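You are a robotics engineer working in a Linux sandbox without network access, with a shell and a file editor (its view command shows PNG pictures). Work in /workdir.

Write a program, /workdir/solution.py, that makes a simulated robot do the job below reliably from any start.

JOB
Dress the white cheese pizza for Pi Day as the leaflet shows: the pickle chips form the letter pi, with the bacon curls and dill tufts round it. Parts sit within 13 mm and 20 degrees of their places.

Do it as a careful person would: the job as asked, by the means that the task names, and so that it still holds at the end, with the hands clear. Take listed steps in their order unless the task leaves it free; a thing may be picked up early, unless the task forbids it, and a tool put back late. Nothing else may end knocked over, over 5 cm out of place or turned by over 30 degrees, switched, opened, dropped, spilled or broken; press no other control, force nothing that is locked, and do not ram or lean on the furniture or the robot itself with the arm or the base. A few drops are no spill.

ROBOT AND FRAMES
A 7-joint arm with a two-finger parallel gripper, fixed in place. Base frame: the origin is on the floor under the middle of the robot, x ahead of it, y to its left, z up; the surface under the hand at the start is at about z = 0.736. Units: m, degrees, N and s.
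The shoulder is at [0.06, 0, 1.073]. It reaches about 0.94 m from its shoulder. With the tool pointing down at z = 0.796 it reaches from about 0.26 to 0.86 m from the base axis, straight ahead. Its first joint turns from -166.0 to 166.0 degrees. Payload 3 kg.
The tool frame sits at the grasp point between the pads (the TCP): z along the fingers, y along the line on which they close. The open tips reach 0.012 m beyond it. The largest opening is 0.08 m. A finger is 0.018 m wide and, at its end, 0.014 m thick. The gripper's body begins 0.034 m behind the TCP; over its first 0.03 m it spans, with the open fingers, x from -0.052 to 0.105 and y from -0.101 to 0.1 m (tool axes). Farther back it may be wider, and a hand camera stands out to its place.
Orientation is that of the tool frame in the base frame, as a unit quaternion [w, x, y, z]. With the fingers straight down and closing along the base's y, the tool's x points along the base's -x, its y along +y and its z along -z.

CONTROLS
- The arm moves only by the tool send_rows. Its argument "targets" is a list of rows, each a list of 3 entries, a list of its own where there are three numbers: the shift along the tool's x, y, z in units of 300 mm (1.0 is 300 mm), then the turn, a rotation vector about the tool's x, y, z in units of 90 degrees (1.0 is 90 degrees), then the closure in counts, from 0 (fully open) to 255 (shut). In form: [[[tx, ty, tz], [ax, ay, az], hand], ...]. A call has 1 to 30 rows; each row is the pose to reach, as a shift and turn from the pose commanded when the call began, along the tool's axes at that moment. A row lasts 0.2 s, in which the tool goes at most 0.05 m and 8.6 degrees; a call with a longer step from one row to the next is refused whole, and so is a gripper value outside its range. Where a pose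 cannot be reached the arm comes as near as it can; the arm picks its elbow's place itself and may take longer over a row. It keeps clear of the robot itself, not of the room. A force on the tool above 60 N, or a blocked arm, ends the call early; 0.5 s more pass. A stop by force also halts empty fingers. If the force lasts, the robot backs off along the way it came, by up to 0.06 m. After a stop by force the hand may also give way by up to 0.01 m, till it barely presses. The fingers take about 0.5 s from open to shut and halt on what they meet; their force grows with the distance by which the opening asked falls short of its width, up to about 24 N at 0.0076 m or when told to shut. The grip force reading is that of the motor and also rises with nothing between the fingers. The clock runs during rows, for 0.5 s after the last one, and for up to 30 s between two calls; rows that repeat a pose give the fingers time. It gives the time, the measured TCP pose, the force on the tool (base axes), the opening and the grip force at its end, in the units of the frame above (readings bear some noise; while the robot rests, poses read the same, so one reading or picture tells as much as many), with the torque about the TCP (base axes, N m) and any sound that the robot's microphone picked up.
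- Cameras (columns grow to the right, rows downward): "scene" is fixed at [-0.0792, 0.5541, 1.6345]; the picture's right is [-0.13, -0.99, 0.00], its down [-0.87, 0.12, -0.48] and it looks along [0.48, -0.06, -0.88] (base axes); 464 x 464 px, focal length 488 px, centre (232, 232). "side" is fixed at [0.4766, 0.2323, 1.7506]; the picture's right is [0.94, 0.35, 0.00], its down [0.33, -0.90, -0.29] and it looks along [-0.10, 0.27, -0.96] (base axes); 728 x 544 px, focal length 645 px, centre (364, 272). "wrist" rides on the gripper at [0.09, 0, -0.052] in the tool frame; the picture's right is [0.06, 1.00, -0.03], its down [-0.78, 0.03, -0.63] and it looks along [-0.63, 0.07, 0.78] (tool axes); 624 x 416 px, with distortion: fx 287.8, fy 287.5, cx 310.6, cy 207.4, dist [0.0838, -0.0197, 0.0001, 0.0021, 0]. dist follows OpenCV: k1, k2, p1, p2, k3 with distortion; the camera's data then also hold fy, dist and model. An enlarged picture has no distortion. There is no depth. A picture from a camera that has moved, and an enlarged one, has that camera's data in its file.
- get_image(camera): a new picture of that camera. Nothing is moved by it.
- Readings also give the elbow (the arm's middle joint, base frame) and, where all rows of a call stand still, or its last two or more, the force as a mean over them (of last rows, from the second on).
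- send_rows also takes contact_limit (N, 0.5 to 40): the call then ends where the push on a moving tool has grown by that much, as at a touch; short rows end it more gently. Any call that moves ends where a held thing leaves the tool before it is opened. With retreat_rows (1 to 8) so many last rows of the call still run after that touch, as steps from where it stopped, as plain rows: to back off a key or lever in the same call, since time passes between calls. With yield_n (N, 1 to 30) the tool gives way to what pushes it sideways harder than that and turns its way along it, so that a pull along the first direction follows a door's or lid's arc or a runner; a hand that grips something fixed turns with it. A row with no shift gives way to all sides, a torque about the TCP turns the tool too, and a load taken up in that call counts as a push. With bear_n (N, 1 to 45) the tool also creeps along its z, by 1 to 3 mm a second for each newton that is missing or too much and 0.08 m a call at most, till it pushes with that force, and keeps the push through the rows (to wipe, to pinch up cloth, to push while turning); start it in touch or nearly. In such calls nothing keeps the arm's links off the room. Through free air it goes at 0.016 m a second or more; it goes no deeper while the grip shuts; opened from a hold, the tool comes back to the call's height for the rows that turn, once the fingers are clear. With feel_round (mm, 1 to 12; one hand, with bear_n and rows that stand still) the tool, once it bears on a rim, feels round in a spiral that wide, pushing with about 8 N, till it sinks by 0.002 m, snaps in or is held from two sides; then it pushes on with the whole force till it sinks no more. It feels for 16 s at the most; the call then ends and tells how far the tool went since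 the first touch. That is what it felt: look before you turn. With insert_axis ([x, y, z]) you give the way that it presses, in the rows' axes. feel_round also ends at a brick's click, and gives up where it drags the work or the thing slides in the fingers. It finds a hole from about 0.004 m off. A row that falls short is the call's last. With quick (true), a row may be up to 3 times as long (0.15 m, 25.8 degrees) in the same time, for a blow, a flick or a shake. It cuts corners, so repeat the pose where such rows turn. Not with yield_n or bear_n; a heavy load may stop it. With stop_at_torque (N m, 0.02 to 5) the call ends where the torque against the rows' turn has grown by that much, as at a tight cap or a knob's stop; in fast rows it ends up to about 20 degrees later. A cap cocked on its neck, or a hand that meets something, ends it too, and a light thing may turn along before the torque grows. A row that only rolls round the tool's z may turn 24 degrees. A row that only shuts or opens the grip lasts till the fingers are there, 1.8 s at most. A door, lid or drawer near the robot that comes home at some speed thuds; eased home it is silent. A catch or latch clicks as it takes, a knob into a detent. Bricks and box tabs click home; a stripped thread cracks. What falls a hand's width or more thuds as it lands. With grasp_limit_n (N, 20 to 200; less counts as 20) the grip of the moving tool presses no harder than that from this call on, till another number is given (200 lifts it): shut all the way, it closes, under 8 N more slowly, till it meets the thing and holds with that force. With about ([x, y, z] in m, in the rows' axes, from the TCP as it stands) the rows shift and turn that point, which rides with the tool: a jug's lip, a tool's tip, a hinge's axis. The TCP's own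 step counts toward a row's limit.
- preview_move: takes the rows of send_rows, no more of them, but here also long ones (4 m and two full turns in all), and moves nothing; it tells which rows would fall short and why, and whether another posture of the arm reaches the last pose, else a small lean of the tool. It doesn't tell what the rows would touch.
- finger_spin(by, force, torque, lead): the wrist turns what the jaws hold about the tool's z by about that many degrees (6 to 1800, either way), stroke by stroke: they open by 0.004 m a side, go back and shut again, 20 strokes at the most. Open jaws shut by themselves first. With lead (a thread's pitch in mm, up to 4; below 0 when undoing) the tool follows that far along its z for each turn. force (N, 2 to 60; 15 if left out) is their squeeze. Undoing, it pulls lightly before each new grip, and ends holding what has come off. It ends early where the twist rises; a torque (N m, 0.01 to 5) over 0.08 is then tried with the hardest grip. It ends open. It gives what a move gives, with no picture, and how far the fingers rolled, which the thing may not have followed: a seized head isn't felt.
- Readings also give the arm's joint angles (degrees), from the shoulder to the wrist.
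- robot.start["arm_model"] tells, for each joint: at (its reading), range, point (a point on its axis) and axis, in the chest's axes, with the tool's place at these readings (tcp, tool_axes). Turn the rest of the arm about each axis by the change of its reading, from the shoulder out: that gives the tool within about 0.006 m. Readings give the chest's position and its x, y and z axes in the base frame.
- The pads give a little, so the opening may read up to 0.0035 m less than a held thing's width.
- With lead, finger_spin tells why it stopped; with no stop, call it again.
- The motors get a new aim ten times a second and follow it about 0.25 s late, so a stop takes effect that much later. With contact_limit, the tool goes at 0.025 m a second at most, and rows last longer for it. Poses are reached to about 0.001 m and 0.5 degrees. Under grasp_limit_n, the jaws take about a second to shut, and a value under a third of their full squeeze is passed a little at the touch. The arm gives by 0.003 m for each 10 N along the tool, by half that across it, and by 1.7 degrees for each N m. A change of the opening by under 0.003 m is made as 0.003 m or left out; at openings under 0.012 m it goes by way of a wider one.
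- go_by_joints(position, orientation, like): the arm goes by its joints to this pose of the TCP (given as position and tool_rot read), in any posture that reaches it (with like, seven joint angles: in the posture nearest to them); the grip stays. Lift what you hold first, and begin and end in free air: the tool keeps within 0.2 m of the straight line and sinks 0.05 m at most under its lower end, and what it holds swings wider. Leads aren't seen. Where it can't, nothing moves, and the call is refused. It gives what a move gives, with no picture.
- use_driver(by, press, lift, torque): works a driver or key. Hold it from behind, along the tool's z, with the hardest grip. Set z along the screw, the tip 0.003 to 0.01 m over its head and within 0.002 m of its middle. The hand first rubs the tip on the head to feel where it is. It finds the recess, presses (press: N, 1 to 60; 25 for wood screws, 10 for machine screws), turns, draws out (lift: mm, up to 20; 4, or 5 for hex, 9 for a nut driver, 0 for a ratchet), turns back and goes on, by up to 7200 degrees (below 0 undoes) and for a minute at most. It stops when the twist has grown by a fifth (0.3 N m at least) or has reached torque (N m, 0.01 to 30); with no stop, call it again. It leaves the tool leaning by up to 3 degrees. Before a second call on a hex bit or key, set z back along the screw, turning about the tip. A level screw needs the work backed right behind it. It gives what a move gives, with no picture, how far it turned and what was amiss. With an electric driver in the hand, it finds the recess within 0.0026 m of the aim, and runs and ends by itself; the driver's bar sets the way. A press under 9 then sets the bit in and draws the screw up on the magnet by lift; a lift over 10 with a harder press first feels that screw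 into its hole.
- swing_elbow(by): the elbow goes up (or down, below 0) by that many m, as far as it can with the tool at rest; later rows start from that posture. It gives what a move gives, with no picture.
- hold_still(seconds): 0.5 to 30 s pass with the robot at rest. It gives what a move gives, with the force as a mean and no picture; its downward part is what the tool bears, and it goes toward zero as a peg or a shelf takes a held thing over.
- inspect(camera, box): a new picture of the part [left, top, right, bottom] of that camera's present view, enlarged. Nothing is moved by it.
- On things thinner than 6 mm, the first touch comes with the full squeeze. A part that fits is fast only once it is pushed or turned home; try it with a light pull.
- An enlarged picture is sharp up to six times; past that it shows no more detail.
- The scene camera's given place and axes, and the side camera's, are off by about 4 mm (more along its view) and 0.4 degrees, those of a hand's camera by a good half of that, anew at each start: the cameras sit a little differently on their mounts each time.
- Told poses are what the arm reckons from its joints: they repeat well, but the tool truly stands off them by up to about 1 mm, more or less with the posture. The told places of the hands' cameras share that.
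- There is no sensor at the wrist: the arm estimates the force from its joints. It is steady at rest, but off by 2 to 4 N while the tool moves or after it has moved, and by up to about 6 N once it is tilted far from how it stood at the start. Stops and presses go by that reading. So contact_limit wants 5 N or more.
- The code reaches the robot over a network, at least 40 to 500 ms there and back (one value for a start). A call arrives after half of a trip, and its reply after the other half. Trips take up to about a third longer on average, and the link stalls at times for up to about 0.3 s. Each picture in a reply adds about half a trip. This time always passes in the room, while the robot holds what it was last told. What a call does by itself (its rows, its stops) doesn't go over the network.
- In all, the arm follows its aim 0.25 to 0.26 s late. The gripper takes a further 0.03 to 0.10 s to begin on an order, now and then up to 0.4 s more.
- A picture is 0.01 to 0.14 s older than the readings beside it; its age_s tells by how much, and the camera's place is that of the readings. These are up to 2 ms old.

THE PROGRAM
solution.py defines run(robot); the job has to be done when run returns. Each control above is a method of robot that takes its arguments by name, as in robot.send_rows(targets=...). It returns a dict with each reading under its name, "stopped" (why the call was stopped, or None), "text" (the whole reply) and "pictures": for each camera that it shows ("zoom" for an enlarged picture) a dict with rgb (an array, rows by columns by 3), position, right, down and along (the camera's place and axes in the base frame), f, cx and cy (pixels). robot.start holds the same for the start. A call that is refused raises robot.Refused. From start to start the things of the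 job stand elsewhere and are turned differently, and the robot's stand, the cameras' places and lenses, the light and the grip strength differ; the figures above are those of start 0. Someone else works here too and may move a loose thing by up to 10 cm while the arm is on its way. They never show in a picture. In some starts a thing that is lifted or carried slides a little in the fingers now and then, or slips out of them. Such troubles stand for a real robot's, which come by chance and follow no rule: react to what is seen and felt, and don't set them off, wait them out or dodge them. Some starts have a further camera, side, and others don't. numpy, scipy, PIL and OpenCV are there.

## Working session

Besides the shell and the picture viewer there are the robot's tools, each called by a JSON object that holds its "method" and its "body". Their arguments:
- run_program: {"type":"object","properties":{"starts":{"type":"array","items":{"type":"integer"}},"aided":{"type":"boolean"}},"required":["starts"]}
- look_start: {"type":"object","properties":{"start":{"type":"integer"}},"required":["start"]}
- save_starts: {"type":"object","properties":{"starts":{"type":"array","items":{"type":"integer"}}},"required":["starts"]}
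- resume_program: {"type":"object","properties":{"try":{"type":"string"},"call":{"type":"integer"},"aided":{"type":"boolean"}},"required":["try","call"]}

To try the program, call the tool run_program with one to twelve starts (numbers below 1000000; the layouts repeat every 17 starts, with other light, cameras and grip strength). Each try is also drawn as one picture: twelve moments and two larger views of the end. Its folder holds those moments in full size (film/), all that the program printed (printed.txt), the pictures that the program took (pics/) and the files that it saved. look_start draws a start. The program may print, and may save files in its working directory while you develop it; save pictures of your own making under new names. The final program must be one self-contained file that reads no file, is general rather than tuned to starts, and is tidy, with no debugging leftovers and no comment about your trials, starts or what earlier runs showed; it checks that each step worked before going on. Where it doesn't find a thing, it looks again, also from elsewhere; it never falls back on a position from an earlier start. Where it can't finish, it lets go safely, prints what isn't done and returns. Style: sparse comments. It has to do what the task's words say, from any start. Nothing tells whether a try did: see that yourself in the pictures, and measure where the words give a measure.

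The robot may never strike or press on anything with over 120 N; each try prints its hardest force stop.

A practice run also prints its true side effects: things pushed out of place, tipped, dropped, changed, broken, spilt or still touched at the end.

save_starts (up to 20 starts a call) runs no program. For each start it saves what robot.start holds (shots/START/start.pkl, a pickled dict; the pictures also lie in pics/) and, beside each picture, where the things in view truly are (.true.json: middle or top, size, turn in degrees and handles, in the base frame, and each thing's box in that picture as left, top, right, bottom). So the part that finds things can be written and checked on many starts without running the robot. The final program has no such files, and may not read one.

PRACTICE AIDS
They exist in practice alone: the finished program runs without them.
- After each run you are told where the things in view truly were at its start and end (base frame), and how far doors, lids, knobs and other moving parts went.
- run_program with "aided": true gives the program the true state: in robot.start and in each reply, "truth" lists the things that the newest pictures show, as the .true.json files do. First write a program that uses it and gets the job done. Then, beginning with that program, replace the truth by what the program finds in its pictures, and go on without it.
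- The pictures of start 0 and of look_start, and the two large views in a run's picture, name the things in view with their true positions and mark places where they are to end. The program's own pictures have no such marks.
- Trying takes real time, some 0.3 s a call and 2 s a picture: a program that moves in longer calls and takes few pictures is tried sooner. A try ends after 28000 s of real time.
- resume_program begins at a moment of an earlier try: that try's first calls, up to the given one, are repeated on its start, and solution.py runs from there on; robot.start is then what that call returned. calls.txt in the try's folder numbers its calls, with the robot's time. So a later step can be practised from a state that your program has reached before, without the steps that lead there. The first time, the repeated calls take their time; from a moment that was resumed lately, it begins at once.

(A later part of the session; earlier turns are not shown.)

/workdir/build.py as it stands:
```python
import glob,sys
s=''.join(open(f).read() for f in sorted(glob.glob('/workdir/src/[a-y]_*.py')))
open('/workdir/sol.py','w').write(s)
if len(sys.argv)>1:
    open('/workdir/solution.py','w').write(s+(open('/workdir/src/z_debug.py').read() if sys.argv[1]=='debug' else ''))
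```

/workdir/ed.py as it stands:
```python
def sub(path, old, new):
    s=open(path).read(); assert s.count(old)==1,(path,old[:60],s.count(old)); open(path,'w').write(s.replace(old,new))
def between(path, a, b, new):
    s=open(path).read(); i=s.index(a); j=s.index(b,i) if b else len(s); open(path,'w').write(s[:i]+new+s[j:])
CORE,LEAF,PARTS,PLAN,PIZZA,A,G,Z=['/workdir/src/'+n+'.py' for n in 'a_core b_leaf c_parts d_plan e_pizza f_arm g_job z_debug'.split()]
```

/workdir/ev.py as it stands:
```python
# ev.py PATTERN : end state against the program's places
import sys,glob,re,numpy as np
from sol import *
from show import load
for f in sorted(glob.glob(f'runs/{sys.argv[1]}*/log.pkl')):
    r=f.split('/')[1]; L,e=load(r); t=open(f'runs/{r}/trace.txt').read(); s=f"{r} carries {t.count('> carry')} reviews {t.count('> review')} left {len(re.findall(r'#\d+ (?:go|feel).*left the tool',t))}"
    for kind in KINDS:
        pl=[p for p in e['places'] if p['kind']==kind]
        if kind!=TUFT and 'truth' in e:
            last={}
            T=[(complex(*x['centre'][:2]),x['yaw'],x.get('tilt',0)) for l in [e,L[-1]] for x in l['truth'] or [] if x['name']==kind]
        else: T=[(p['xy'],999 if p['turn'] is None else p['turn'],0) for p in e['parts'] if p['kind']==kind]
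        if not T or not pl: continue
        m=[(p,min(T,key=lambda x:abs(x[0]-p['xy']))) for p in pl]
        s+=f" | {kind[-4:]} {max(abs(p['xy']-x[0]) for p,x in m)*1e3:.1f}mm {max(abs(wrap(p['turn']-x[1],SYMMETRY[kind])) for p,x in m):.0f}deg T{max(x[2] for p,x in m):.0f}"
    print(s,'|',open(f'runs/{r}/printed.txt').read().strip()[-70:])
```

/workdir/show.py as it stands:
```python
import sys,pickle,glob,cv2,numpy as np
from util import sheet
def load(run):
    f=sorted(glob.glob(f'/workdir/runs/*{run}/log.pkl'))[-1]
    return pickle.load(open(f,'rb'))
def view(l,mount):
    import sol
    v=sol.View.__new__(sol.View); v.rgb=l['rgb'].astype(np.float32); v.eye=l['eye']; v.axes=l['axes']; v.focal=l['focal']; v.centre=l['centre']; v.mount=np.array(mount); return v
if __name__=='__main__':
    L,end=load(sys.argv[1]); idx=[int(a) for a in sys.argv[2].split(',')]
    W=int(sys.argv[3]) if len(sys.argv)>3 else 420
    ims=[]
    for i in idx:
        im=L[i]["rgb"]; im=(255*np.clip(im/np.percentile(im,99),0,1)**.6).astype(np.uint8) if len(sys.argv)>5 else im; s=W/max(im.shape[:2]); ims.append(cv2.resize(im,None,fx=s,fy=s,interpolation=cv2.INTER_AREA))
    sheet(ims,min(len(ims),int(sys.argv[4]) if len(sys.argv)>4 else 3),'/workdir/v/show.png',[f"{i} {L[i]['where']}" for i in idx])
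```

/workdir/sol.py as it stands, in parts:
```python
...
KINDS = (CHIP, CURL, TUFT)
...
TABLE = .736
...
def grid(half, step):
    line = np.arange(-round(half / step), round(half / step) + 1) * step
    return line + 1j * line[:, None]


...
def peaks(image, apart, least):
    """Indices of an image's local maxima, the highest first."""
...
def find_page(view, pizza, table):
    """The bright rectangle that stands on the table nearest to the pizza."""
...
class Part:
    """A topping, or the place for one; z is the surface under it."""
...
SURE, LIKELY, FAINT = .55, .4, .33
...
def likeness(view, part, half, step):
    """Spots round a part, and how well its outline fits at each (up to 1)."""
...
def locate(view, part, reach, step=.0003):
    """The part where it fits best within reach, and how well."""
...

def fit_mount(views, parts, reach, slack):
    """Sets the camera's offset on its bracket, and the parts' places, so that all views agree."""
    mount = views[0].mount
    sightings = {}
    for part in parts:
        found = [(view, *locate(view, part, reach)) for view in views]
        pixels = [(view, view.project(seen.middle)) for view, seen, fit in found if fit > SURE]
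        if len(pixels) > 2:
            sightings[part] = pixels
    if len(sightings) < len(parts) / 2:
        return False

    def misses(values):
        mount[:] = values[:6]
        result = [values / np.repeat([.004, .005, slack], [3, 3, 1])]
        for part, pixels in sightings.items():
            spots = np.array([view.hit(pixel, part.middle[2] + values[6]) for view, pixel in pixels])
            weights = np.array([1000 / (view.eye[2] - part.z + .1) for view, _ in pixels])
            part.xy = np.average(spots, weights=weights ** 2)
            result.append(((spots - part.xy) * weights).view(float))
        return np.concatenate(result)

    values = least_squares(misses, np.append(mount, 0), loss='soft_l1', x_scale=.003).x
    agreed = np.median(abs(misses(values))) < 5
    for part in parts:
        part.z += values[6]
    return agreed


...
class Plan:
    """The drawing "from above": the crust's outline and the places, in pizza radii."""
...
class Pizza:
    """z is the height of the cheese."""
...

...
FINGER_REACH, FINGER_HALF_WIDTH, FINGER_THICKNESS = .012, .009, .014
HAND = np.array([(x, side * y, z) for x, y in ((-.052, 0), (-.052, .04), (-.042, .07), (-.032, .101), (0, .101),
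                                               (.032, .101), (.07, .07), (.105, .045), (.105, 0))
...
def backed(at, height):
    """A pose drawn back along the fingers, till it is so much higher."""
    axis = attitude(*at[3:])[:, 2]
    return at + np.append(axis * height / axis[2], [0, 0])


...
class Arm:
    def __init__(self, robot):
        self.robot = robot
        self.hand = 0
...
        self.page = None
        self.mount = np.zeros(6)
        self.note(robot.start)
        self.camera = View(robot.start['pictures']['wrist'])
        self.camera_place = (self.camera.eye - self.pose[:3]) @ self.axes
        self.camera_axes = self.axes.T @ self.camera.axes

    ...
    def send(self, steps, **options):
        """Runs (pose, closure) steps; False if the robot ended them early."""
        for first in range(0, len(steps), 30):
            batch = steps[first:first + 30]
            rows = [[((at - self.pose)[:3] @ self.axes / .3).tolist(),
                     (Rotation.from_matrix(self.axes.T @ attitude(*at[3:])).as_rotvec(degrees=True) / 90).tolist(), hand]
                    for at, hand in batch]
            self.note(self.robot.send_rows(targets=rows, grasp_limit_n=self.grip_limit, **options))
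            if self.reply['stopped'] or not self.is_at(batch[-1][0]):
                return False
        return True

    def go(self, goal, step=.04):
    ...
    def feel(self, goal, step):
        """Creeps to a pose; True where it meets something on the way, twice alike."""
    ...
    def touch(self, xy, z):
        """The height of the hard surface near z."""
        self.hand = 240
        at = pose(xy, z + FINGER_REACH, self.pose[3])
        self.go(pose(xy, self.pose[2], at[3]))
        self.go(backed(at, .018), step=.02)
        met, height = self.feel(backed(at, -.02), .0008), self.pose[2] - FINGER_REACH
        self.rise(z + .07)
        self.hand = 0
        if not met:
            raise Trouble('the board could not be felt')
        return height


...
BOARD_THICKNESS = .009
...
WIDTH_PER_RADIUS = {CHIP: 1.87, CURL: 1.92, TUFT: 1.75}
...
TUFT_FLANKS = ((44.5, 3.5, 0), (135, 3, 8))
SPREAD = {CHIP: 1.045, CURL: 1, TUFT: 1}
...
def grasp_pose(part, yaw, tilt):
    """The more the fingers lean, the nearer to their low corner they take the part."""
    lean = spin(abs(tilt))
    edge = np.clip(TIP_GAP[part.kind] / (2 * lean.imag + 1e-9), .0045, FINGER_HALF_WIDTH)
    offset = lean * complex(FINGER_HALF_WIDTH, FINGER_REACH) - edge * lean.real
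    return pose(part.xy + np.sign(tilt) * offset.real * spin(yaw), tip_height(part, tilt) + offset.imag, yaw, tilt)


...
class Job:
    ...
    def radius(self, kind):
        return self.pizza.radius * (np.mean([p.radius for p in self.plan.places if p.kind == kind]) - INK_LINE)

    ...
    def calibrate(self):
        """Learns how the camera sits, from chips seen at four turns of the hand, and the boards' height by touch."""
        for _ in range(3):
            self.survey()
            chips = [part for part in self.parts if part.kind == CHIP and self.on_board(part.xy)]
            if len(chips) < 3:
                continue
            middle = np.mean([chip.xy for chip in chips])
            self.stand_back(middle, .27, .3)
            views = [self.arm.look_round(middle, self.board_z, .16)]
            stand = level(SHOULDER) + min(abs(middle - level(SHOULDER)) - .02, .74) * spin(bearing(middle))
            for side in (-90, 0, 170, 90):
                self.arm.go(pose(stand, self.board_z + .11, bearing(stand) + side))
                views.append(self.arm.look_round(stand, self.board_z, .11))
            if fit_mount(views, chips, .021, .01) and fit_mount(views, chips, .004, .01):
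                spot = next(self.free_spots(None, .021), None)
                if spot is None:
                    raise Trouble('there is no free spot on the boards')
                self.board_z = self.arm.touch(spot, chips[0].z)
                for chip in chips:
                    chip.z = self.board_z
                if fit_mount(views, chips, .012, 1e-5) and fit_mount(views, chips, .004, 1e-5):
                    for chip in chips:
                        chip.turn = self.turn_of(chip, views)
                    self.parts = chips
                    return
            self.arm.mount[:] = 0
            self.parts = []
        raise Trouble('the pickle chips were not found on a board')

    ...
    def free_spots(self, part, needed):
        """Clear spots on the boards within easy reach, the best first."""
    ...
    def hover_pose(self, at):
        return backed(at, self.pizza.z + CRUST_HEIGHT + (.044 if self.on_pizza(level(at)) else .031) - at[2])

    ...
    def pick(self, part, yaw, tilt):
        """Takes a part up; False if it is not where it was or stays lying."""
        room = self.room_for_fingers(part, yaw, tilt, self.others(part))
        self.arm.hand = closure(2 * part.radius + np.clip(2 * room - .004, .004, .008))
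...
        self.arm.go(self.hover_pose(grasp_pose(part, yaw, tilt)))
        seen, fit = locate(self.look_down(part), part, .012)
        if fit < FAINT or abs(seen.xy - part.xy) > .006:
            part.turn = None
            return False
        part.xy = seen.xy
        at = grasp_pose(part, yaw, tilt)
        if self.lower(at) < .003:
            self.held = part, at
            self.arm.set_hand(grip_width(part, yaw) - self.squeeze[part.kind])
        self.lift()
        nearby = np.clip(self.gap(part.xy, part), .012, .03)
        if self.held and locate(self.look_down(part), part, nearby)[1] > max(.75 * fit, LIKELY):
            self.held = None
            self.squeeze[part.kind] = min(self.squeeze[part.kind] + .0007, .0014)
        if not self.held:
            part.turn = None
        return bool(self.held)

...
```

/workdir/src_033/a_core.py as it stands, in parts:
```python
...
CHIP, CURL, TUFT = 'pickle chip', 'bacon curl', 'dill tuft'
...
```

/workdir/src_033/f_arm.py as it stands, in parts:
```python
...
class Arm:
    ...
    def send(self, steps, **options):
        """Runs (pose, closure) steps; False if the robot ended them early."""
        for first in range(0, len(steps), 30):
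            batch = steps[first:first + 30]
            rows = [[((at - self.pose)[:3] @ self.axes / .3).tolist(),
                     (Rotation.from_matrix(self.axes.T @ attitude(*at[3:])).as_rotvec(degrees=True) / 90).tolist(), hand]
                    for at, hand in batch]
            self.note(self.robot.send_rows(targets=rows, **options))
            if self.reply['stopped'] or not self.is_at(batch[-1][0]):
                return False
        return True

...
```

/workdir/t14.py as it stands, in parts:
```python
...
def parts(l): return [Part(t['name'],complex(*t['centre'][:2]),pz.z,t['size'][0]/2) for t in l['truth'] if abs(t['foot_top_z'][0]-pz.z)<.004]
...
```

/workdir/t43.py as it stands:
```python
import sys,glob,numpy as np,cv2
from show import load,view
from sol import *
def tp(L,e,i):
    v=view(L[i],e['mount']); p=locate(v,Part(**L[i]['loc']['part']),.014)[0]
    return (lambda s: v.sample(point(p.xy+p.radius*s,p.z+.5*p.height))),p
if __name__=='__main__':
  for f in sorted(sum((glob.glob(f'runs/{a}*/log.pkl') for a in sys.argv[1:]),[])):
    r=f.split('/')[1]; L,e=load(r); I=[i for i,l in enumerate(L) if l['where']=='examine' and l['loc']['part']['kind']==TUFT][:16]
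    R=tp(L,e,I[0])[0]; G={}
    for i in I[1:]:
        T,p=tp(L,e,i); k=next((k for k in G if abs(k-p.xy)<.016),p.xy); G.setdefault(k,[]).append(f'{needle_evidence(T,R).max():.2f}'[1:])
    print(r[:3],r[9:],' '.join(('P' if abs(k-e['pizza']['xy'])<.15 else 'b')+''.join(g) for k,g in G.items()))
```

{"method": "run_program", "body": {"starts": [67], "aided": true}}

```text
start 67: the program ran to its end; ended at 194 s after 125 calls; force stops 0; side effects: none; picture: runs/055_start67/film.png
truly, at the start (base frame, m): pickle chip middle [0.238, 0.563, 0.745], turned -24.0 degrees; pickle chip middle [0.189, 0.588, 0.745], turned -72.0 degrees; pickle chip middle [0.144, 0.614, 0.745], turned 168.0 degrees; pickle chip middle [0.101, 0.641, 0.745], turned -126.0 degrees; pickle chip middle [0.264, 0.61, 0.745], turned 113.0 degrees; pickle chip middle [0.219, 0.634, 0.745], turned -32.0 degrees; pickle chip middle [0.172, 0.66, 0.745], turned -10.0 degrees; pickle chip middle [0.126, 0.69, 0.745], turned 173.0 degrees; pickle chip middle [0.292, 0.656, 0.745], turned -128.0 degrees; pickle chip middle [0.247, 0.682, 0.745], turned 157.0 degrees; pickle chip middle [0.198, 0.706, 0.745], turned -29.0 degrees; pickle chip middle [0.152, 0.734, 0.745], turned -93.0 degrees; pickle chip middle [0.318, 0.701, 0.745], turned -156.0 degrees; bacon curl middle [0.622, 0.307, 0.748], turned 3.0 degrees; bacon curl middle [0.659, 0.348, 0.748], turned -53.0 degrees; bacon curl middle [0.731, 0.418, 0.748], turned 8.0 degrees
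truly, at the end (base frame, m): pickle chip middle [0.239, 0.563, 0.745], turned -19.0 degrees; pickle chip middle [0.189, 0.588, 0.745], turned -79.0 degrees; pickle chip middle [0.144, 0.617, 0.745], turned 157.0 degrees; pickle chip middle [0.102, 0.641, 0.745], turned -126.0 degrees; pickle chip middle [0.263, 0.61, 0.745], turned 119.0 degrees; pickle chip middle [0.219, 0.634, 0.745], turned -32.0 degrees; pickle chip middle [0.172, 0.66, 0.745], turned -10.0 degrees; pickle chip middle [0.126, 0.69, 0.745], turned 173.0 degrees; pickle chip middle [0.292, 0.656, 0.745], turned -128.0 degrees; pickle chip middle [0.247, 0.682, 0.745], turned 157.0 degrees; pickle chip middle [0.199, 0.706, 0.745], turned -29.0 degrees; pickle chip middle [0.152, 0.734, 0.745], turned -93.0 degrees; pickle chip middle [0.318, 0.701, 0.745], turned -156.0 degrees; bacon curl middle [0.622, 0.307, 0.748], turned 3.0 degrees; bacon curl middle [0.659, 0.348, 0.748], turned -53.0 degrees; bacon curl middle [0.731, 0.418, 0.748], turned 8.0 degrees
pickle chip 45 20 24.7/20>24.7/21 24.7/21>24.7/21 24.4/19>24.4/19 24.7/14>24.7/14
pickle chip 135 20 24.7/18>24.7/18 24.7/18>24.7/18 24.7/14>24.7/14 24.7/18>24.7/18
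pickle chip 0 20 20.0/2>0.0/52 23.9/1>0.0/52
pickle chip 90 20 20.0/2>15.3/19 20.3/2>15.3/20
pickle chip 45 200 24.2/69>24.2/68 23.9/68>23.7/68
```

```bash
cd /workdir && python - <<'E'
from ed import *
sub(A,"        self.hand = 0\n        self.page = None","        self.hand = 0\n        self.grip_limit = UNLIMITED\n        self.page = None")
sub(A,"targets=rows, **options","targets=rows, grasp_limit_n=self.grip_limit, **options")
sub(A,"FINGER_REACH, FINGER_HALF_WIDTH, FINGER_THICKNESS = .012, .009, .014\n","GENTLE, UNLIMITED = 20, 200\nFINGER_REACH, FINGER_HALF_WIDTH, FINGER_THICKNESS = .012, .009, .014\n")
sub(G,"GRIP_PER_RADIUS = {CHIP: 1.82, CURL: 1.72, TUFT: 1.6}\n","# Curls are brittle, and the grip's limit holds only for fingers that are told to shut all the way.\nGRIP_PER_RADIUS = {CHIP: 1.82, CURL: 0, TUFT: 1.6}\nGRIP_LIMIT = {CHIP: UNLIMITED, CURL: GENTLE, TUFT: UNLIMITED}\n")
sub(G,"        self.arm.go(self.hover_pose(grasp_pose(part, yaw, tilt)))\n","        self.arm.grip_limit = GRIP_LIMIT[part.kind]\n        self.arm.go(self.hover_pose(grasp_pose(part, yaw, tilt)))\n")
E
python build.py; python build.py debug; python show.py 049_start69 5,6,7,8,9,10,11,12 340 4 g; cat src/a_core.py | sed -n 85,147p
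```

```text
def peaks(image, apart, least):
    """Indices of an image's local maxima, the highest first."""
    tops = (image == ndimage.maximum_filter(image, 2 * apart + 1)) & (image > least)
    found = []
    for index in sorted(zip(*np.nonzero(tops)), key=lambda i: -image[i]):
        if all(abs(np.subtract(index, other)).max() > apart for other in found):
            found.append(index)
    return found


def tones(rgb):
    """Logarithmic brightness, red against green and green against blue."""
    r, g, b = np.moveaxis(np.log(rgb + 4), -1, 0)
    return (r + g + b) / 3, r - g, g - b


def gradient(image):
    return (cv2.Sobel(image, -1, 1, 0) + 1j * cv2.Sobel(image, -1, 0, 1)) / 8


def edges(rgb, sigma, span):
    """Edge strength against that nearby, with the normal's angle doubled."""
    light, red, yellow = tones(blur(rgb, sigma))
    field = np.nan_to_num(sum(gradient(tone) ** 2 for tone in (light, 2 * red, yellow)))
    field /= np.sqrt(abs(field) + 1e-9)
    return field / (blur(abs(field), span) + .01)


class View:
    """A picture with its camera."""

    def __init__(self, picture):
        self.rgb = np.asarray(picture['rgb'], np.float32)
        self.eye = np.array(picture['position'], float)
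        self.axes = np.stack([picture[k] for k in ('right', 'down', 'along')], 1)
        self.focal = picture['f']
        self.centre = np.array([picture['cx'], picture['cy']]) - .5
        self.mount = np.zeros(6)

    def project(self, points):
        turn = Rotation.from_rotvec(self.mount[3:]).as_matrix()
        local = ((points - self.eye) @ self.axes - self.mount[:3]) @ turn
        return local[..., :2] / np.maximum(local[..., 2:], 1e-3) * self.focal + self.centre

    def hit(self, pixel, z):
        """Where the ray through a pixel meets the height z."""
        eye = self.eye + self.axes @ self.mount[:3]
        ray = self.axes @ Rotation.from_rotvec(self.mount[3:]).apply(np.append((pixel - self.centre) / self.focal, 1))
        return complex(level(eye + ray * (z - eye[2]) / ray[2]))

    def sample(self, points):
        """Colours at a 2D array of points; NaN outside the picture."""
        pixels = self.project(points).astype(np.float32)
        rows, columns = pixels.shape[0] // 2, pixels.shape[1] // 2
        stride = np.linalg.norm(pixels[rows, columns] - pixels[rows - 1, columns - 1])
        source = blur(self.rgb, stride / 4) if 2 < stride < 30 else self.rgb
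        return cv2.remap(source, pixels, None, cv2.INTER_LINEAR, borderValue=(np.nan,) * 3)

    def slant(self, spot):
        """How far a point seems to move outward for each metre that it rises."""
        return level(spot - self.eye) / (self.eye[2] - spot[..., 2])
```

View /workdir/v/show.png

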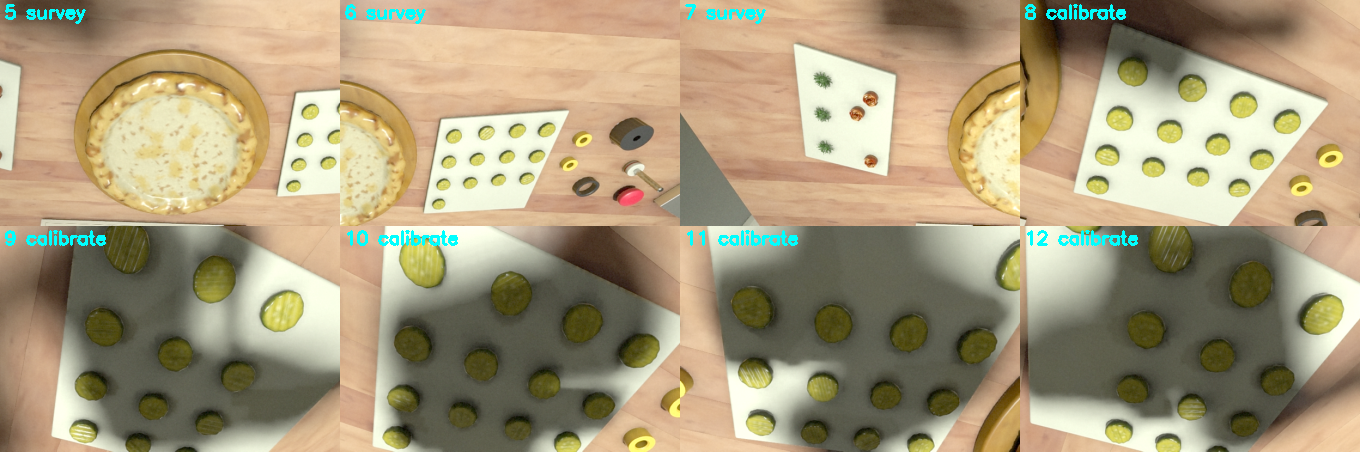

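```bash
cd /workdir && cat t44.py; cat > t48.py <<'E'
import sys,numpy as np
from sol import *
import sol
from show import load,view
L,e=load('049_start69')
mount=np.zeros(6)
V=[view(l,mount) for l in L]
for v in V: v.mount=mount
T=[t for t in e['truth0'] if 'chip' in t['name']]
print(T[0]); print(e['pizza'])
j=Job.__new__(Job); j.board_z=TABLE+BOARD_THICKNESS; j.pizza=Pizza(**e['pizza'])
page=find_page(V[1],.47+.53j,TABLE); j.plan=Plan(V[2],page)
print([j.radius(k) for k in KINDS])
for i in (6,8,9,10,11,12):
    out=[]
    for t in T:
        p=Part(CHIP,complex(*t['centre'][:2]),j.board_z,j.radius(CHIP))
        s,f=locate(V[i],p,.021); out.append(f'{f:.2f}/{(s.xy-p.xy)*1e3:.0f}')
    print(i,*out)
E
python t48.py
```

```text
import sys,glob,numpy as np
from show import load,view
from sol import *
from t43 import tp
for f in sorted(sum((glob.glob(f'runs/{a}*/log.pkl') for a in sys.argv[1:]),[])):
    r=f.split('/')[1]; L,e=load(r)
    j=Job.__new__(Job); j.pizza=Pizza(**e['pizza']); j.boards=[Board(**b) for b in e['boards']]; j.board_z=e['board_z']; j.parts=[]
    rad={p['kind']:p['radius'] for p in e['places']}; j.radius=lambda k:rad[k]
    S=[i for i,l in enumerate(L) if l['where']=='survey' and L[i-1]['where']!='survey']
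    out=spin(bearing(j.pizza.xy)); cs=j.pizza.xy+np.array([0,-.03+.34j,-.03-.34j])*out; s=r
    for i in (S[1],S[-1]):
        s+=' |'+''.join(f' {f:.2f}' for f in sorted((q[1] for k,c in enumerate(cs) for q in j.sight(view(L[i+k],e['mount']),c,TUFT)),reverse=True)[:7])
    print(s)
{'name': 'pickle chip', 'centre': [0.249, 0.598, 0.759], 'size': [0.026, 0.026, 0.009], 'yaw': -31.0, 'tilt': 0, 'foot_top_z': [0.754, 0.763]}
{'xy': np.complex128(0.458+0.5094j), 'z': 0.765, 'radius': np.float64(0.1467795980062873), 'turn': 263.0}
[np.float64(0.0135086867070489), np.float64(0.010930588817905361), np.float64(0.012152333952629511)]
6 0.86/-1+19j 0.84/-3+21j 0.74/-4+20j 0.49/-5+20j 0.84/-1+21j 0.73/-2+21j 0.53/-3+21j 0.30/-3+17j 0.67/1+21j 0.45/1+21j 0.30/-1+21j 0.22/-2+21j 0.47/3+21j
8 0.89/3+10j 0.89/-1+12j 0.88/-2+14j 0.87/-5+16j 0.87/4+12j 0.88/2+15j 0.87/-0+16j 0.86/-3+19j 0.85/6+15j 0.86/4+17j 0.86/2+19j 0.83/-1+21j 0.85/8+16j
9 0.80/16-10j 0.81/9-6j 0.85/5-2j 0.56/1+1j 0.59/14-4j 0.77/14-1j 0.86/9+2j 0.87/5+6j 0.30/18+1j 0.73/18+3j 0.76/12+7j 0.87/8+10j 0.00/6-3j
10 0.83/4+0j 0.84/-2+4j 0.81/-6+8j 0.80/-11+11j 0.84/6+5j 0.82/2+9j 0.81/-2+12j 0.77/-7+16j 0.78/11+10j 0.72/6+13j 0.65/2+17j 0.58/-3+19j 0.71/14+13j
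11 0.56/4-19j 0.64/-3-18j 0.67/-6-13j 0.82/-12-11j 0.72/5-17j 0.74/2-13j 0.84/-3-10j 0.75/-7-6j 0.80/9-11j 0.85/5-8j 0.86/0-5j 0.81/-4-2j 0.42/11-7j
12 0.88/-7-11j 0.76/-12-7j 0.68/-17-4j 0.33/-17+0j 0.84/-4-7j 0.83/-8-3j 0.75/-14+0j 0.54/-15+4j 0.64/-1-1j 0.85/-5+2j 0.80/-9+5j 0.83/-14+9j 0.22/3+2j
```

```bash
cd /workdir && python - <<'E'
from ed import *
sub(PARTS,'''def fit_mount(views, parts, reach, slack):
    """Sets the camera's offset on its bracket, and the parts' places, so that all views agree."""
    mount = views[0].mount
    sightings = {}
    for part in parts:
        found = [(view, *locate(view, part, reach)) for view in views]
''','''def group_shift(view, parts):
    """How far off a group of like parts appears as a whole."""
    places = np.array([part.xy for part in parts])
    spots, fit = likeness(view, replace(parts[0], xy=places.mean()), .2, .0012)
    shifts = grid(.07, .001).ravel()
    cost = abs(shifts / 4) ** 2
    for peak in peaks(fit, 8, SURE):
        cost += np.minimum(abs(spots[peak] - places[:, None] - shifts).min(0), .022) ** 2
    return shifts[cost.argmin()]


def fit_mount(views, parts, reach, slack):
    """Sets the camera's offset on its bracket, and the parts' places, so that all views agree."""
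    mount = views[0].mount
    sightings = {}
    shifts = [group_shift(view, parts) for view in views]
    for part in parts:
        found = [(view, *locate(view, replace(part, xy=part.xy + shift), reach)) for view, shift in zip(views, shifts)]
''')
sub(G,'''                spot = next(self.free_spots(None, .021), None)
''','''                for board in self.boards:
                    board.xy += np.mean([chip.xy for chip in chips]) - middle
                spot = next(self.free_spots(None, .021), None)
''')
E
python build.py; cat > t48.py <<'E'
import sys,glob,time,numpy as np
from sol import *
from show import load,view
from multiprocessing import Pool
def one(f):
    r=f.split('/')[1]; L,e=load(r)
    mount=np.zeros(6)
    def V(i): v=view(L[i],mount); v.mount=mount; return v
    S=[i for i,l in enumerate(L) if l['where']=='survey'][:3]; C=[i for i,l in enumerate(L) if l['where']=='calibrate'][:5]
    T=np.array([complex(*t['centre'][:2]) for t in e['truth0'] if 'chip' in t['name']]); z=[t for t in e['truth0'] if 'chip' in t['name']][0]['foot_top_z'][0]
    rad=.092*e['pizza']['radius']; z0=TABLE+BOARD_THICKNESS
    best=[]
    for i in S[1:]:
        spots,fit=likeness(V(i),Part(CHIP,T.mean(),z0,rad),.16,.0012)
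        c=[Part(CHIP,spots[p],z0,rad) for p in peaks(fit,8,SURE) if abs(spots[p]-T).min()<.04][:13]
        if len(c)>len(best): best=c
    chips=best; m0=np.mean([c.xy for c in chips]); views=[V(i) for i in C]
    t=time.process_time(); sh=[abs(group_shift(v,chips))*1e3 for v in views]; t=time.process_time()-t
    ok=fit_mount(views,chips,.021,.01) and fit_mount(views,chips,.004,.01); dz=chips[0].z-z
    for c in chips: c.z=z
    ok2=fit_mount(views,chips,.012,1e-5) and fit_mount(views,chips,.004,1e-5)
    return f"{r} {len(chips)} {ok} {ok2} off{abs(m0-np.mean([c.xy for c in chips]))*1e3:.0f} sh{max(sh):.0f} dz{dz*1e3:.0f} err{np.median([abs(c.xy-T).min() for c in chips])*1e3:.1f} {np.round(mount*1e3).astype(int)} {t:.1f}s"
if __name__=='__main__':
    F=sorted(sum((glob.glob(f'runs/{a}*/log.pkl') for a in sys.argv[1:]),[]))
    for s in Pool(3).imap(one,F): print(s)
E
python t48.py 049 044 042 041 033
```

```text
033_start34 13 True True off3 sh5 dz5 err0.8 [ 0  2  0 -1  1  0] 0.1s
033_start35 13 True True off8 sh14 dz10 err0.5 [ 1  0  0  0  5 -6] 0.1s
033_start37 13 True True off8 sh15 dz6 err0.6 [-2 -2 -2 -2  5 -5] 0.1s
033_start38 13 True True off5 sh9 dz5 err1.1 [ 0  0  3 -3 -3  6] 0.1s
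033_start39 13 True True off3 sh4 dz8 err0.5 [ 0 -1 -1  0  2  0] 0.1s
033_start40 13 True True off11 sh19 dz13 err1.7 [ 1 -1 -3 -1 -3 -3] 0.1s
041_start42 13 True True off2 sh5 dz6 err0.3 [ 1 -2  2 -3  3 -2] 0.1s
041_start43 13 True True off4 sh8 dz2 err0.5 [ 0 -3 -3 -2 -1 -3] 0.1s
041_start44 13 True True off4 sh8 dz9 err1.8 [ 0  0  0 -1  3 -4] 0.1s
041_start45 13 True True off1 sh1 dz5 err0.7 [ 1 -1  3  0 -2  2] 0.1s
041_start46 13 True True off3 sh7 dz7 err0.8 [ 1  1 -2 -5  3 -2] 0.1s
041_start47 13 True True off1 sh5 dz10 err0.8 [-2  2 -4  1  2 -7] 0.1s
041_start48 13 True True off2 sh4 dz10 err0.7 [ 0  0 -1  0  0 -1] 0.1s
041_start49 13 True True off5 sh8 dz6 err0.6 [ 1  0  0 -1  3  0] 0.1s
041_start50 13 True True off5 sh7 dz7 err0.5 [ 2 -1  2 -6 -3 -2] 0.1s
042_start10 13 True True off7 sh16 dz8 err1.3 [ 1 -2 -5  6 -7 11] 0.1s
042_start19 13 True True off3 sh6 dz11 err0.8 [ 1 -1 -5 -1  2 -2] 0.1s
042_start43 13 True True off5 sh9 dz4 err0.6 [ 0 -2 -3 -1  0 -5] 0.1s
042_start47 13 True True off2 sh4 dz10 err0.6 [-2  2 -3  1  3 -8] 0.1s
042_start48 13 True True off2 sh4 dz8 err0.7 [ 0  0  0  0  1 -3] 0.1s
042_start9 13 True True off5 sh8 dz5 err0.8 [ 2  0  0 -3  1  0] 0.1s
044_start10 13 True True off8 sh16 dz9 err1.1 [ 1 -2 -4  7 -5  4] 0.1s
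044_start48 13 True True off2 sh4 dz10 err0.6 [ 0  0  0  1  1 -3] 0.1s
044_start57 13 True True off8 sh15 dz5 err0.4 [ 1 -2 -3 -3  2  2] 0.1s
044_start60 13 True True off3 sh3 dz8 err0.9 [ 0  0  5 -2  2  2] 0.1s
044_start61 13 True True off4 sh7 dz10 err0.9 [ 2  1  0  2  3 -6] 0.1s
044_start64 13 True True off6 sh9 dz7 err0.7 [ 2 -3 -3 -3  3 -2] 0.1s
049_start60 13 True True off3 sh4 dz6 err0.9 [ 0  0  5 -3  2  2] 0.1s
049_start64 13 True True off7 sh9 dz7 err0.5 [ 2 -3 -3 -4  3 -4] 0.1s
049_start65 13 True True off2 sh5 dz8 err0.8 [ 3 -3  1  3 -5  0] 0.1s
049_start66 13 True True off2 sh4 dz6 err0.9 [ 0 -2  6  2 -4  1] 0.1s
049_start67 13 True True off3 sh5 dz7 err0.7 [-1  0 -2 -3 -1  0] 0.1s
049_start69 13 True True off21 sh33 dz13 err0.8 [-3 -2  4  9 -1 -5] 0.1s
```

```bash
cd /workdir && python - <<'E'
from ed import *
sub(A,"self.feel(backed(at, -.02), .0008)","self.feel(backed(at, -.028), .0008)")
E
python build.py; python build.py debug; python ev.py 049
```

```text
049_start60 carries 21 reviews 3 left 0 | chip 5.8mm 2deg T0 | curl 3.9mm 1deg T0 | tuft 4.1mm 4deg T0 | The pizza is dressed.
049_start64 carries 19 reviews 3 left 1 | chip 3.7mm 4deg T0 | curl 3.1mm 1deg T0 | tuft 3.6mm 2deg T0 | The pizza is dressed.
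049_start65 carries 20 reviews 3 left 0 | chip 3.8mm 5deg T0 | curl 3.8mm 4deg T0 | tuft 5.2mm 3deg T0 | The pizza is dressed.
049_start66 carries 21 reviews 3 left 0 | chip 5.1mm 2deg T0 | curl 3.3mm 4deg T0 | tuft 5.4mm 2deg T0 | The pizza is dressed.
049_start67 carries 23 reviews 13 left 1 | chip 5.5mm 3deg T0 | curl 134.3mm 4deg T0 | tuft 365.7mm 74deg T0 | parts could not be put right. Not done: 1 x bacon curl, 3 x dill tuft.
049_start69 carries 0 reviews 0 left 0 | as the pickle chips were not found on a board. Not done: all toppings.
```

{"method": "run_program", "body": {"starts": [67,69,70,71,72,73], "aided": true}}

```text
start 67: the program ran to its end; ended at 555 s after 386 calls; force stops 0; side effects: none; picture: runs/056_start67/film.png
truly, at the start (base frame, m): pickle chip middle [0.238, 0.563, 0.745], turned -24.0 degrees; pickle chip middle [0.189, 0.588, 0.745], turned -72.0 degrees; pickle chip middle [0.144, 0.614, 0.745], turned 168.0 degrees; pickle chip middle [0.101, 0.641, 0.745], turned -126.0 degrees; pickle chip middle [0.264, 0.61, 0.745], turned 113.0 degrees; pickle chip middle [0.219, 0.634, 0.745], turned -32.0 degrees; pickle chip middle [0.172, 0.66, 0.745], turned -10.0 degrees; pickle chip middle [0.126, 0.69, 0.745], turned 173.0 degrees; pickle chip middle [0.292, 0.656, 0.745], turned -128.0 degrees; pickle chip middle [0.247, 0.682, 0.745], turned 157.0 degrees; pickle chip middle [0.198, 0.706, 0.745], turned -29.0 degrees; pickle chip middle [0.152, 0.734, 0.745], turned -93.0 degrees; pickle chip middle [0.318, 0.701, 0.745], turned -156.0 degrees; bacon curl middle [0.622, 0.307, 0.748], turned 3.0 degrees; bacon curl middle [0.659, 0.348, 0.748], turned -53.0 degrees; bacon curl middle [0.731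, 0.418, 0.748], turned 8.0 degrees
truly, at the end (base frame, m): pickle chip middle [0.419, 0.539, 0.766], turned -7.0 degrees; pickle chip middle [0.445, 0.565, 0.766], turned -6.0 degrees; pickle chip middle [0.555, 0.44, 0.766], turned 169.0 degrees; pickle chip middle [0.526, 0.454, 0.766], turned 175.0 degrees; pickle chip middle [0.475, 0.557, 0.766], turned 174.0 degrees; pickle chip middle [0.537, 0.55, 0.766], turned -6.0 degrees; pickle chip middle [0.569, 0.546, 0.766], turned -6.0 degrees; pickle chip middle [0.506, 0.553, 0.766], turned 175.0 degrees; pickle chip middle [0.468, 0.494, 0.766], turned 173.0 degrees; pickle chip middle [0.456, 0.464, 0.766], turned 175.0 degrees; pickle chip middle [0.529, 0.518, 0.766], turned -6.0 degrees; pickle chip middle [0.526, 0.486, 0.766], turned 175.0 degrees; pickle chip middle [0.473, 0.525, 0.766], turned 175.0 degrees; bacon curl middle [0.577, 0.478, 0.769], turned -6.0 degrees; bacon curl middle [0.425, 0.482, 0.769], turned -8.0 degrees; bacon curl middle [0.511, 0.592, 0.769], turned -5.0 degrees
The pizza is dressed.

start 69: the program ran to its end; ended at 555 s after 393 calls; force stops 0; side effects: none; picture: runs/056_start69/film.png
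truly, at the start (base frame, m): pickle chip middle [0.249, 0.598, 0.759], turned -31.0 degrees; pickle chip middle [0.204, 0.628, 0.759], turned -78.0 degrees; pickle chip middle [0.161, 0.659, 0.759], turned 161.0 degrees; pickle chip middle [0.122, 0.691, 0.759], turned -132.0 degrees; pickle chip middle [0.281, 0.643, 0.759], turned 107.0 degrees; pickle chip middle [0.238, 0.671, 0.759], turned -39.0 degrees; pickle chip middle [0.194, 0.702, 0.759], turned -16.0 degrees; pickle chip middle [0.152, 0.737, 0.759], turned 167.0 degrees; pickle chip middle [0.313, 0.685, 0.759], turned -135.0 degrees; pickle chip middle [0.271, 0.716, 0.759], turned 150.0 degrees; pickle chip middle [0.226, 0.745, 0.759], turned -35.0 degrees; pickle chip middle [0.183, 0.778, 0.759], turned -99.0 degrees; pickle chip middle [0.344, 0.727, 0.759], turned -163.0 degrees; bacon curl middle [0.595, 0.25, 0.762], turned -27.0 degrees; bacon curl middle [0.635, 0.25, 0.762], turned -61.0 degrees; bacon curl middle [0.705, 0.317, 0.762], turned 167.0 degrees
truly, at the end (base frame, m): pickle chip middle [0.491, 0.586, 0.779], turned -95.0 degrees; pickle chip middle [0.516, 0.561, 0.779], turned -93.0 degrees; pickle chip middle [0.396, 0.453, 0.779], turned 83.0 degrees; pickle chip middle [0.419, 0.55, 0.779], turned -95.0 degrees; pickle chip middle [0.411, 0.482, 0.779], turned 86.0 degrees; pickle chip middle [0.446, 0.539, 0.779], turned -95.0 degrees; pickle chip middle [0.504, 0.503, 0.779], turned -94.0 degrees; pickle chip middle [0.5, 0.441, 0.779], turned 85.0 degrees; pickle chip middle [0.502, 0.473, 0.779], turned -94.0 degrees; pickle chip middle [0.509, 0.532, 0.779], turned 85.0 degrees; pickle chip middle [0.471, 0.479, 0.779], turned -95.0 degrees; pickle chip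 middle [0.479, 0.534, 0.779], turned -94.0 degrees; pickle chip middle [0.445, 0.482, 0.779], turned -95.0 degrees; bacon curl middle [0.433, 0.431, 0.781], turned -95.0 degrees; bacon curl middle [0.541, 0.498, 0.781], turned -97.0 degrees; bacon curl middle [0.435, 0.577, 0.781], turned -97.0 degrees
The pizza is dressed.

start 70: the program ran to its end; ended at 713 s after 432 calls; force stops 0; side effects: none; picture: runs/056_start70/film.png
truly, at the start (base frame, m): pickle chip middle [0.275, 0.597, 0.752], turned -28.0 degrees; pickle chip middle [0.228, 0.625, 0.752], turned -76.0 degrees; pickle chip middle [0.184, 0.654, 0.752], turned 164.0 degrees; pickle chip middle [0.143, 0.685, 0.752], turned -129.0 degrees; pickle chip middle [0.304, 0.643, 0.752], turned 109.0 degrees; pickle chip middle [0.26, 0.67, 0.752], turned -36.0 degrees; pickle chip middle [0.215, 0.699, 0.752], turned -14.0 degrees; pickle chip middle [0.172, 0.732, 0.752], turned 169.0 degrees; pickle chip middle [0.335, 0.687, 0.752], turned -132.0 degrees; pickle chip middle [0.291, 0.716, 0.752], turned 153.0 degrees; pickle chip middle [0.245, 0.743, 0.752], turned -33.0 degrees; pickle chip middle [0.201, 0.774, 0.752], turned -97.0 degrees; pickle chip middle [0.364, 0.73, 0.752], turned -160.0 degrees; bacon curl middle [0.674, 0.342, 0.755], turned -110.0 degrees; bacon curl middle [0.702, 0.384, 0.755], turned 114.0 degrees; bacon curl middle [0.782, 0.416, 0.755], turned -116.0 degrees
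truly, at the end (base frame, m): pickle chip middle [0.402, 0.51, 0.772], turned -4.0 degrees; pickle chip middle [0.426, 0.537, 0.772], turned 178.0 degrees; pickle chip middle [0.54, 0.419, 0.772], turned 174.0 degrees; pickle chip middle [0.547, 0.524, 0.772], turned 174.0 degrees; pickle chip middle [0.512, 0.433, 0.772], turned 178.0 degrees; pickle chip middle [0.485, 0.528, 0.772], turned -3.0 degrees; pickle chip middle [0.516, 0.526, 0.772], turned -1.0 degrees; pickle chip middle [0.456, 0.531, 0.772], turned 177.0 degrees; pickle chip middle [0.442, 0.437, 0.772], turned 177.0 degrees; pickle chip middle [0.451, 0.467, 0.772], turned 177.0 degrees; pickle chip middle [0.509, 0.465, 0.772], turned -3.0 degrees; pickle chip middle [0.456, 0.499, 0.772], turned 178.0 degrees; pickle chip middle [0.511, 0.496, 0.772], turned 176.0 degrees; bacon curl middle [0.564, 0.46, 0.775], turned -5.0 degrees; bacon curl middle [0.411, 0.454, 0.775], turned -15.0 degrees; bacon curl middle [0.49, 0.565, 0.775], turned -6.0 degrees
The pizza is dressed.

start 71: the program ran to its end; ended at 802 s after 432 calls; force stops 0; side effects: none; picture: runs/056_start71/film.png
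truly, at the start (base frame, m): pickle chip middle [0.294, 0.597, 0.757], turned -37.0 degrees; pickle chip middle [0.246, 0.637, 0.757], turned -84.0 degrees; pickle chip middle [0.202, 0.677, 0.757], turned 155.0 degrees; pickle chip middle [0.162, 0.718, 0.757], turned -138.0 degrees; pickle chip middle [0.335, 0.644, 0.757], turned 101.0 degrees; pickle chip middle [0.29, 0.682, 0.757], turned -45.0 degrees; pickle chip middle [0.244, 0.722, 0.757], turned -22.0 degrees; pickle chip middle [0.201, 0.766, 0.757], turned 161.0 degrees; pickle chip middle [0.377, 0.688, 0.757], turned -141.0 degrees; pickle chip middle [0.333, 0.728, 0.757], turned 144.0 degrees; pickle chip middle [0.286, 0.766, 0.757], turned -41.0 degrees; pickle chip middle [0.241, 0.808, 0.757], turned -106.0 degrees; pickle chip middle [0.417, 0.731, 0.757], turned -169.0 degrees; bacon curl middle [0.704, 0.275, 0.76], turned -156.0 degrees; bacon curl middle [0.734, 0.302, 0.76], turned 3.0 degrees; bacon curl middle [0.764, 0.367, 0.76], turned -90.0 degrees
truly, at the end (base frame, m): pickle chip middle [0.471, 0.515, 0.778], turned -32.0 degrees; pickle chip middle [0.502, 0.528, 0.778], turned -27.0 degrees; pickle chip middle [0.555, 0.379, 0.778], turned 150.0 degrees; pickle chip middle [0.605, 0.467, 0.778], turned 152.0 degrees; pickle chip middle [0.535, 0.402, 0.778], turned 152.0 degrees; pickle chip middle [0.579, 0.483, 0.778], turned -28.0 degrees; pickle chip middle [0.526, 0.51, 0.778], turned -27.0 degrees; pickle chip middle [0.476, 0.437, 0.778], turned 153.0 degrees; pickle chip middle [0.552, 0.498, 0.778], turned 152.0 degrees; pickle chip middle [0.497, 0.458, 0.778], turned 153.0 degrees; pickle chip middle [0.547, 0.431, 0.778], turned -28.0 degrees; pickle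 chip middle [0.561, 0.459, 0.778], turned 153.0 degrees; pickle chip middle [0.513, 0.485, 0.778], turned 153.0 degrees; bacon curl middle [0.592, 0.407, 0.78], turned -30.0 degrees; bacon curl middle [0.456, 0.462, 0.78], turned -25.0 degrees; bacon curl middle [0.571, 0.529, 0.78], turned -27.0 degrees
The pizza is dressed.

start 72: the program ran to its end; ended at 674 s after 443 calls; force stops 0; side effects: none; picture: runs/056_start72/film.png
truly, at the start (base frame, m): pickle chip middle [0.368, 0.586, 0.756], turned -38.0 degrees; pickle chip middle [0.32, 0.628, 0.756], turned -86.0 degrees; pickle chip middle [0.276, 0.67, 0.756], turned 154.0 degrees; pickle chip middle [0.235, 0.712, 0.756], turned -139.0 degrees; pickle chip middle [0.41, 0.632, 0.756], turned 99.0 degrees; pickle chip middle [0.366, 0.672, 0.756], turned -46.0 degrees; pickle chip middle [0.32, 0.714, 0.756], turned -24.0 degrees; pickle chip middle [0.277, 0.76, 0.756], turned 159.0 degrees; pickle chip middle [0.454, 0.676, 0.756], turned -142.0 degrees; pickle chip middle [0.41, 0.718, 0.756], turned 143.0 degrees; pickle chip middle [0.363, 0.758, 0.756], turned -43.0 degrees; pickle chip middle [0.319, 0.802, 0.756], turned -107.0 degrees; pickle chip middle [0.496, 0.719, 0.756], turned -170.0 degrees; bacon curl middle [0.681, 0.189, 0.757], turned 140.0 degrees; bacon curl middle [0.73, 0.224, 0.757], turned -115.0 degrees; bacon curl middle [0.766, 0.305, 0.757], turned -115.0 degrees
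truly, at the end (base frame, m): pickle chip middle [0.595, 0.486, 0.775], turned -97.0 degrees; pickle chip middle [0.614, 0.464, 0.775], turned -96.0 degrees; pickle chip middle [0.501, 0.362, 0.775], turned 81.0 degrees; pickle chip middle [0.551, 0.441, 0.775], turned -98.0 degrees; pickle chip middle [0.515, 0.387, 0.775], turned 84.0 degrees; pickle chip middle [0.524, 0.453, 0.775], turned -97.0 degrees; pickle chip middle [0.602, 0.376, 0.775], turned -95.0 degrees; pickle chip middle [0.572, 0.384, 0.775], turned 87.0 degrees; pickle chip middle [0.607, 0.407, 0.775], turned -98.0 degrees; pickle chip middle [0.611, 0.435, 0.775], turned -96.0 degrees; pickle chip middle [0.58, 0.437, 0.775], turned 84.0 degrees; pickle chip middle [0.544, 0.387, 0.775], turned -97.0 degrees; pickle chip middle [0.598, 0.349, 0.775], turned 84.0 degrees; bacon curl middle [0.536, 0.342, 0.777], turned -98.0 degrees; bacon curl middle [0.642, 0.4, 0.777], turned -100.0 degrees; bacon curl middle [0.541, 0.481, 0.777], turned -100.0 degrees
The pizza is dressed.

start 73: the program ran to its end; ended at 900 s after 672 calls; force stops 0; side effects: pi bacon broken; pi bacon broken; picture: runs/056_start73/film.png
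truly, at the start (base frame, m): pickle chip middle [0.27, 0.586, 0.745], turned -28.0 degrees; pickle chip middle [0.215, 0.619, 0.745], turned -75.0 degrees; pickle chip middle [0.164, 0.652, 0.745], turned 164.0 degrees; pickle chip middle [0.116, 0.687, 0.745], turned -129.0 degrees; pickle chip middle [0.304, 0.64, 0.745], turned 110.0 degrees; pickle chip middle [0.252, 0.671, 0.745], turned -36.0 degrees; pickle chip middle [0.199, 0.704, 0.745], turned -13.0 degrees; pickle chip middle [0.148, 0.742, 0.745], turned 170.0 degrees; pickle chip middle [0.339, 0.692, 0.745], turned -131.0 degrees; pickle chip middle [0.288, 0.725, 0.745], turned 153.0 degrees; pickle chip middle [0.234, 0.756, 0.745], turned -32.0 degrees; pickle chip middle [0.182, 0.792, 0.745], turned -96.0 degrees; pickle chip middle [0.373, 0.742, 0.745], turned -160.0 degrees; bacon curl middle [0.665, 0.337, 0.747], turned -137.0 degrees; bacon curl middle [0.716, 0.375, 0.747], turned 151.0 degrees; bacon curl middle [0.785, 0.418, 0.747], turned -129.0 degrees
truly, at the end (base frame, m): pickle chip middle [0.422, 0.582, 0.765], turned -14.0 degrees; pickle chip middle [0.451, 0.604, 0.765], turned -14.0 degrees; pickle chip middle [0.545, 0.463, 0.765], turned 162.0 degrees; pickle chip middle [0.574, 0.568, 0.765], turned 167.0 degrees; pickle chip middle [0.519, 0.481, 0.765], turned 166.0 degrees; pickle chip middle [0.511, 0.585, 0.765], turned -14.0 degrees; pickle chip middle [0.542, 0.576, 0.765], turned -13.0 degrees; pickle chip middle [0.464, 0.528, 0.765], turned 167.0 degrees; pickle chip middle [0.48, 0.593, 0.765], turned 164.0 degrees; pickle chip middle [0.448, 0.502, 0.765], turned 166.0 degrees; pickle chip middle [0.522, 0.514, 0.765], turned -14.0 degrees; pickle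 chip middle [0.474, 0.562, 0.765], turned 167.0 degrees; pickle chip middle [0.532, 0.546, 0.765], turned 163.0 degrees; bacon curl middle [0.579, 0.499, 0.767], turned -49.0 degrees; bacon curl middle [0.419, 0.524, 0.767], turned 141.0 degrees; bacon curl middle [0.522, 0.621, 0.767], turned 148.0 degrees
Stopped, as some parts could not be put right. Not done: 1 x bacon curl, 3 x dill tuft.
```

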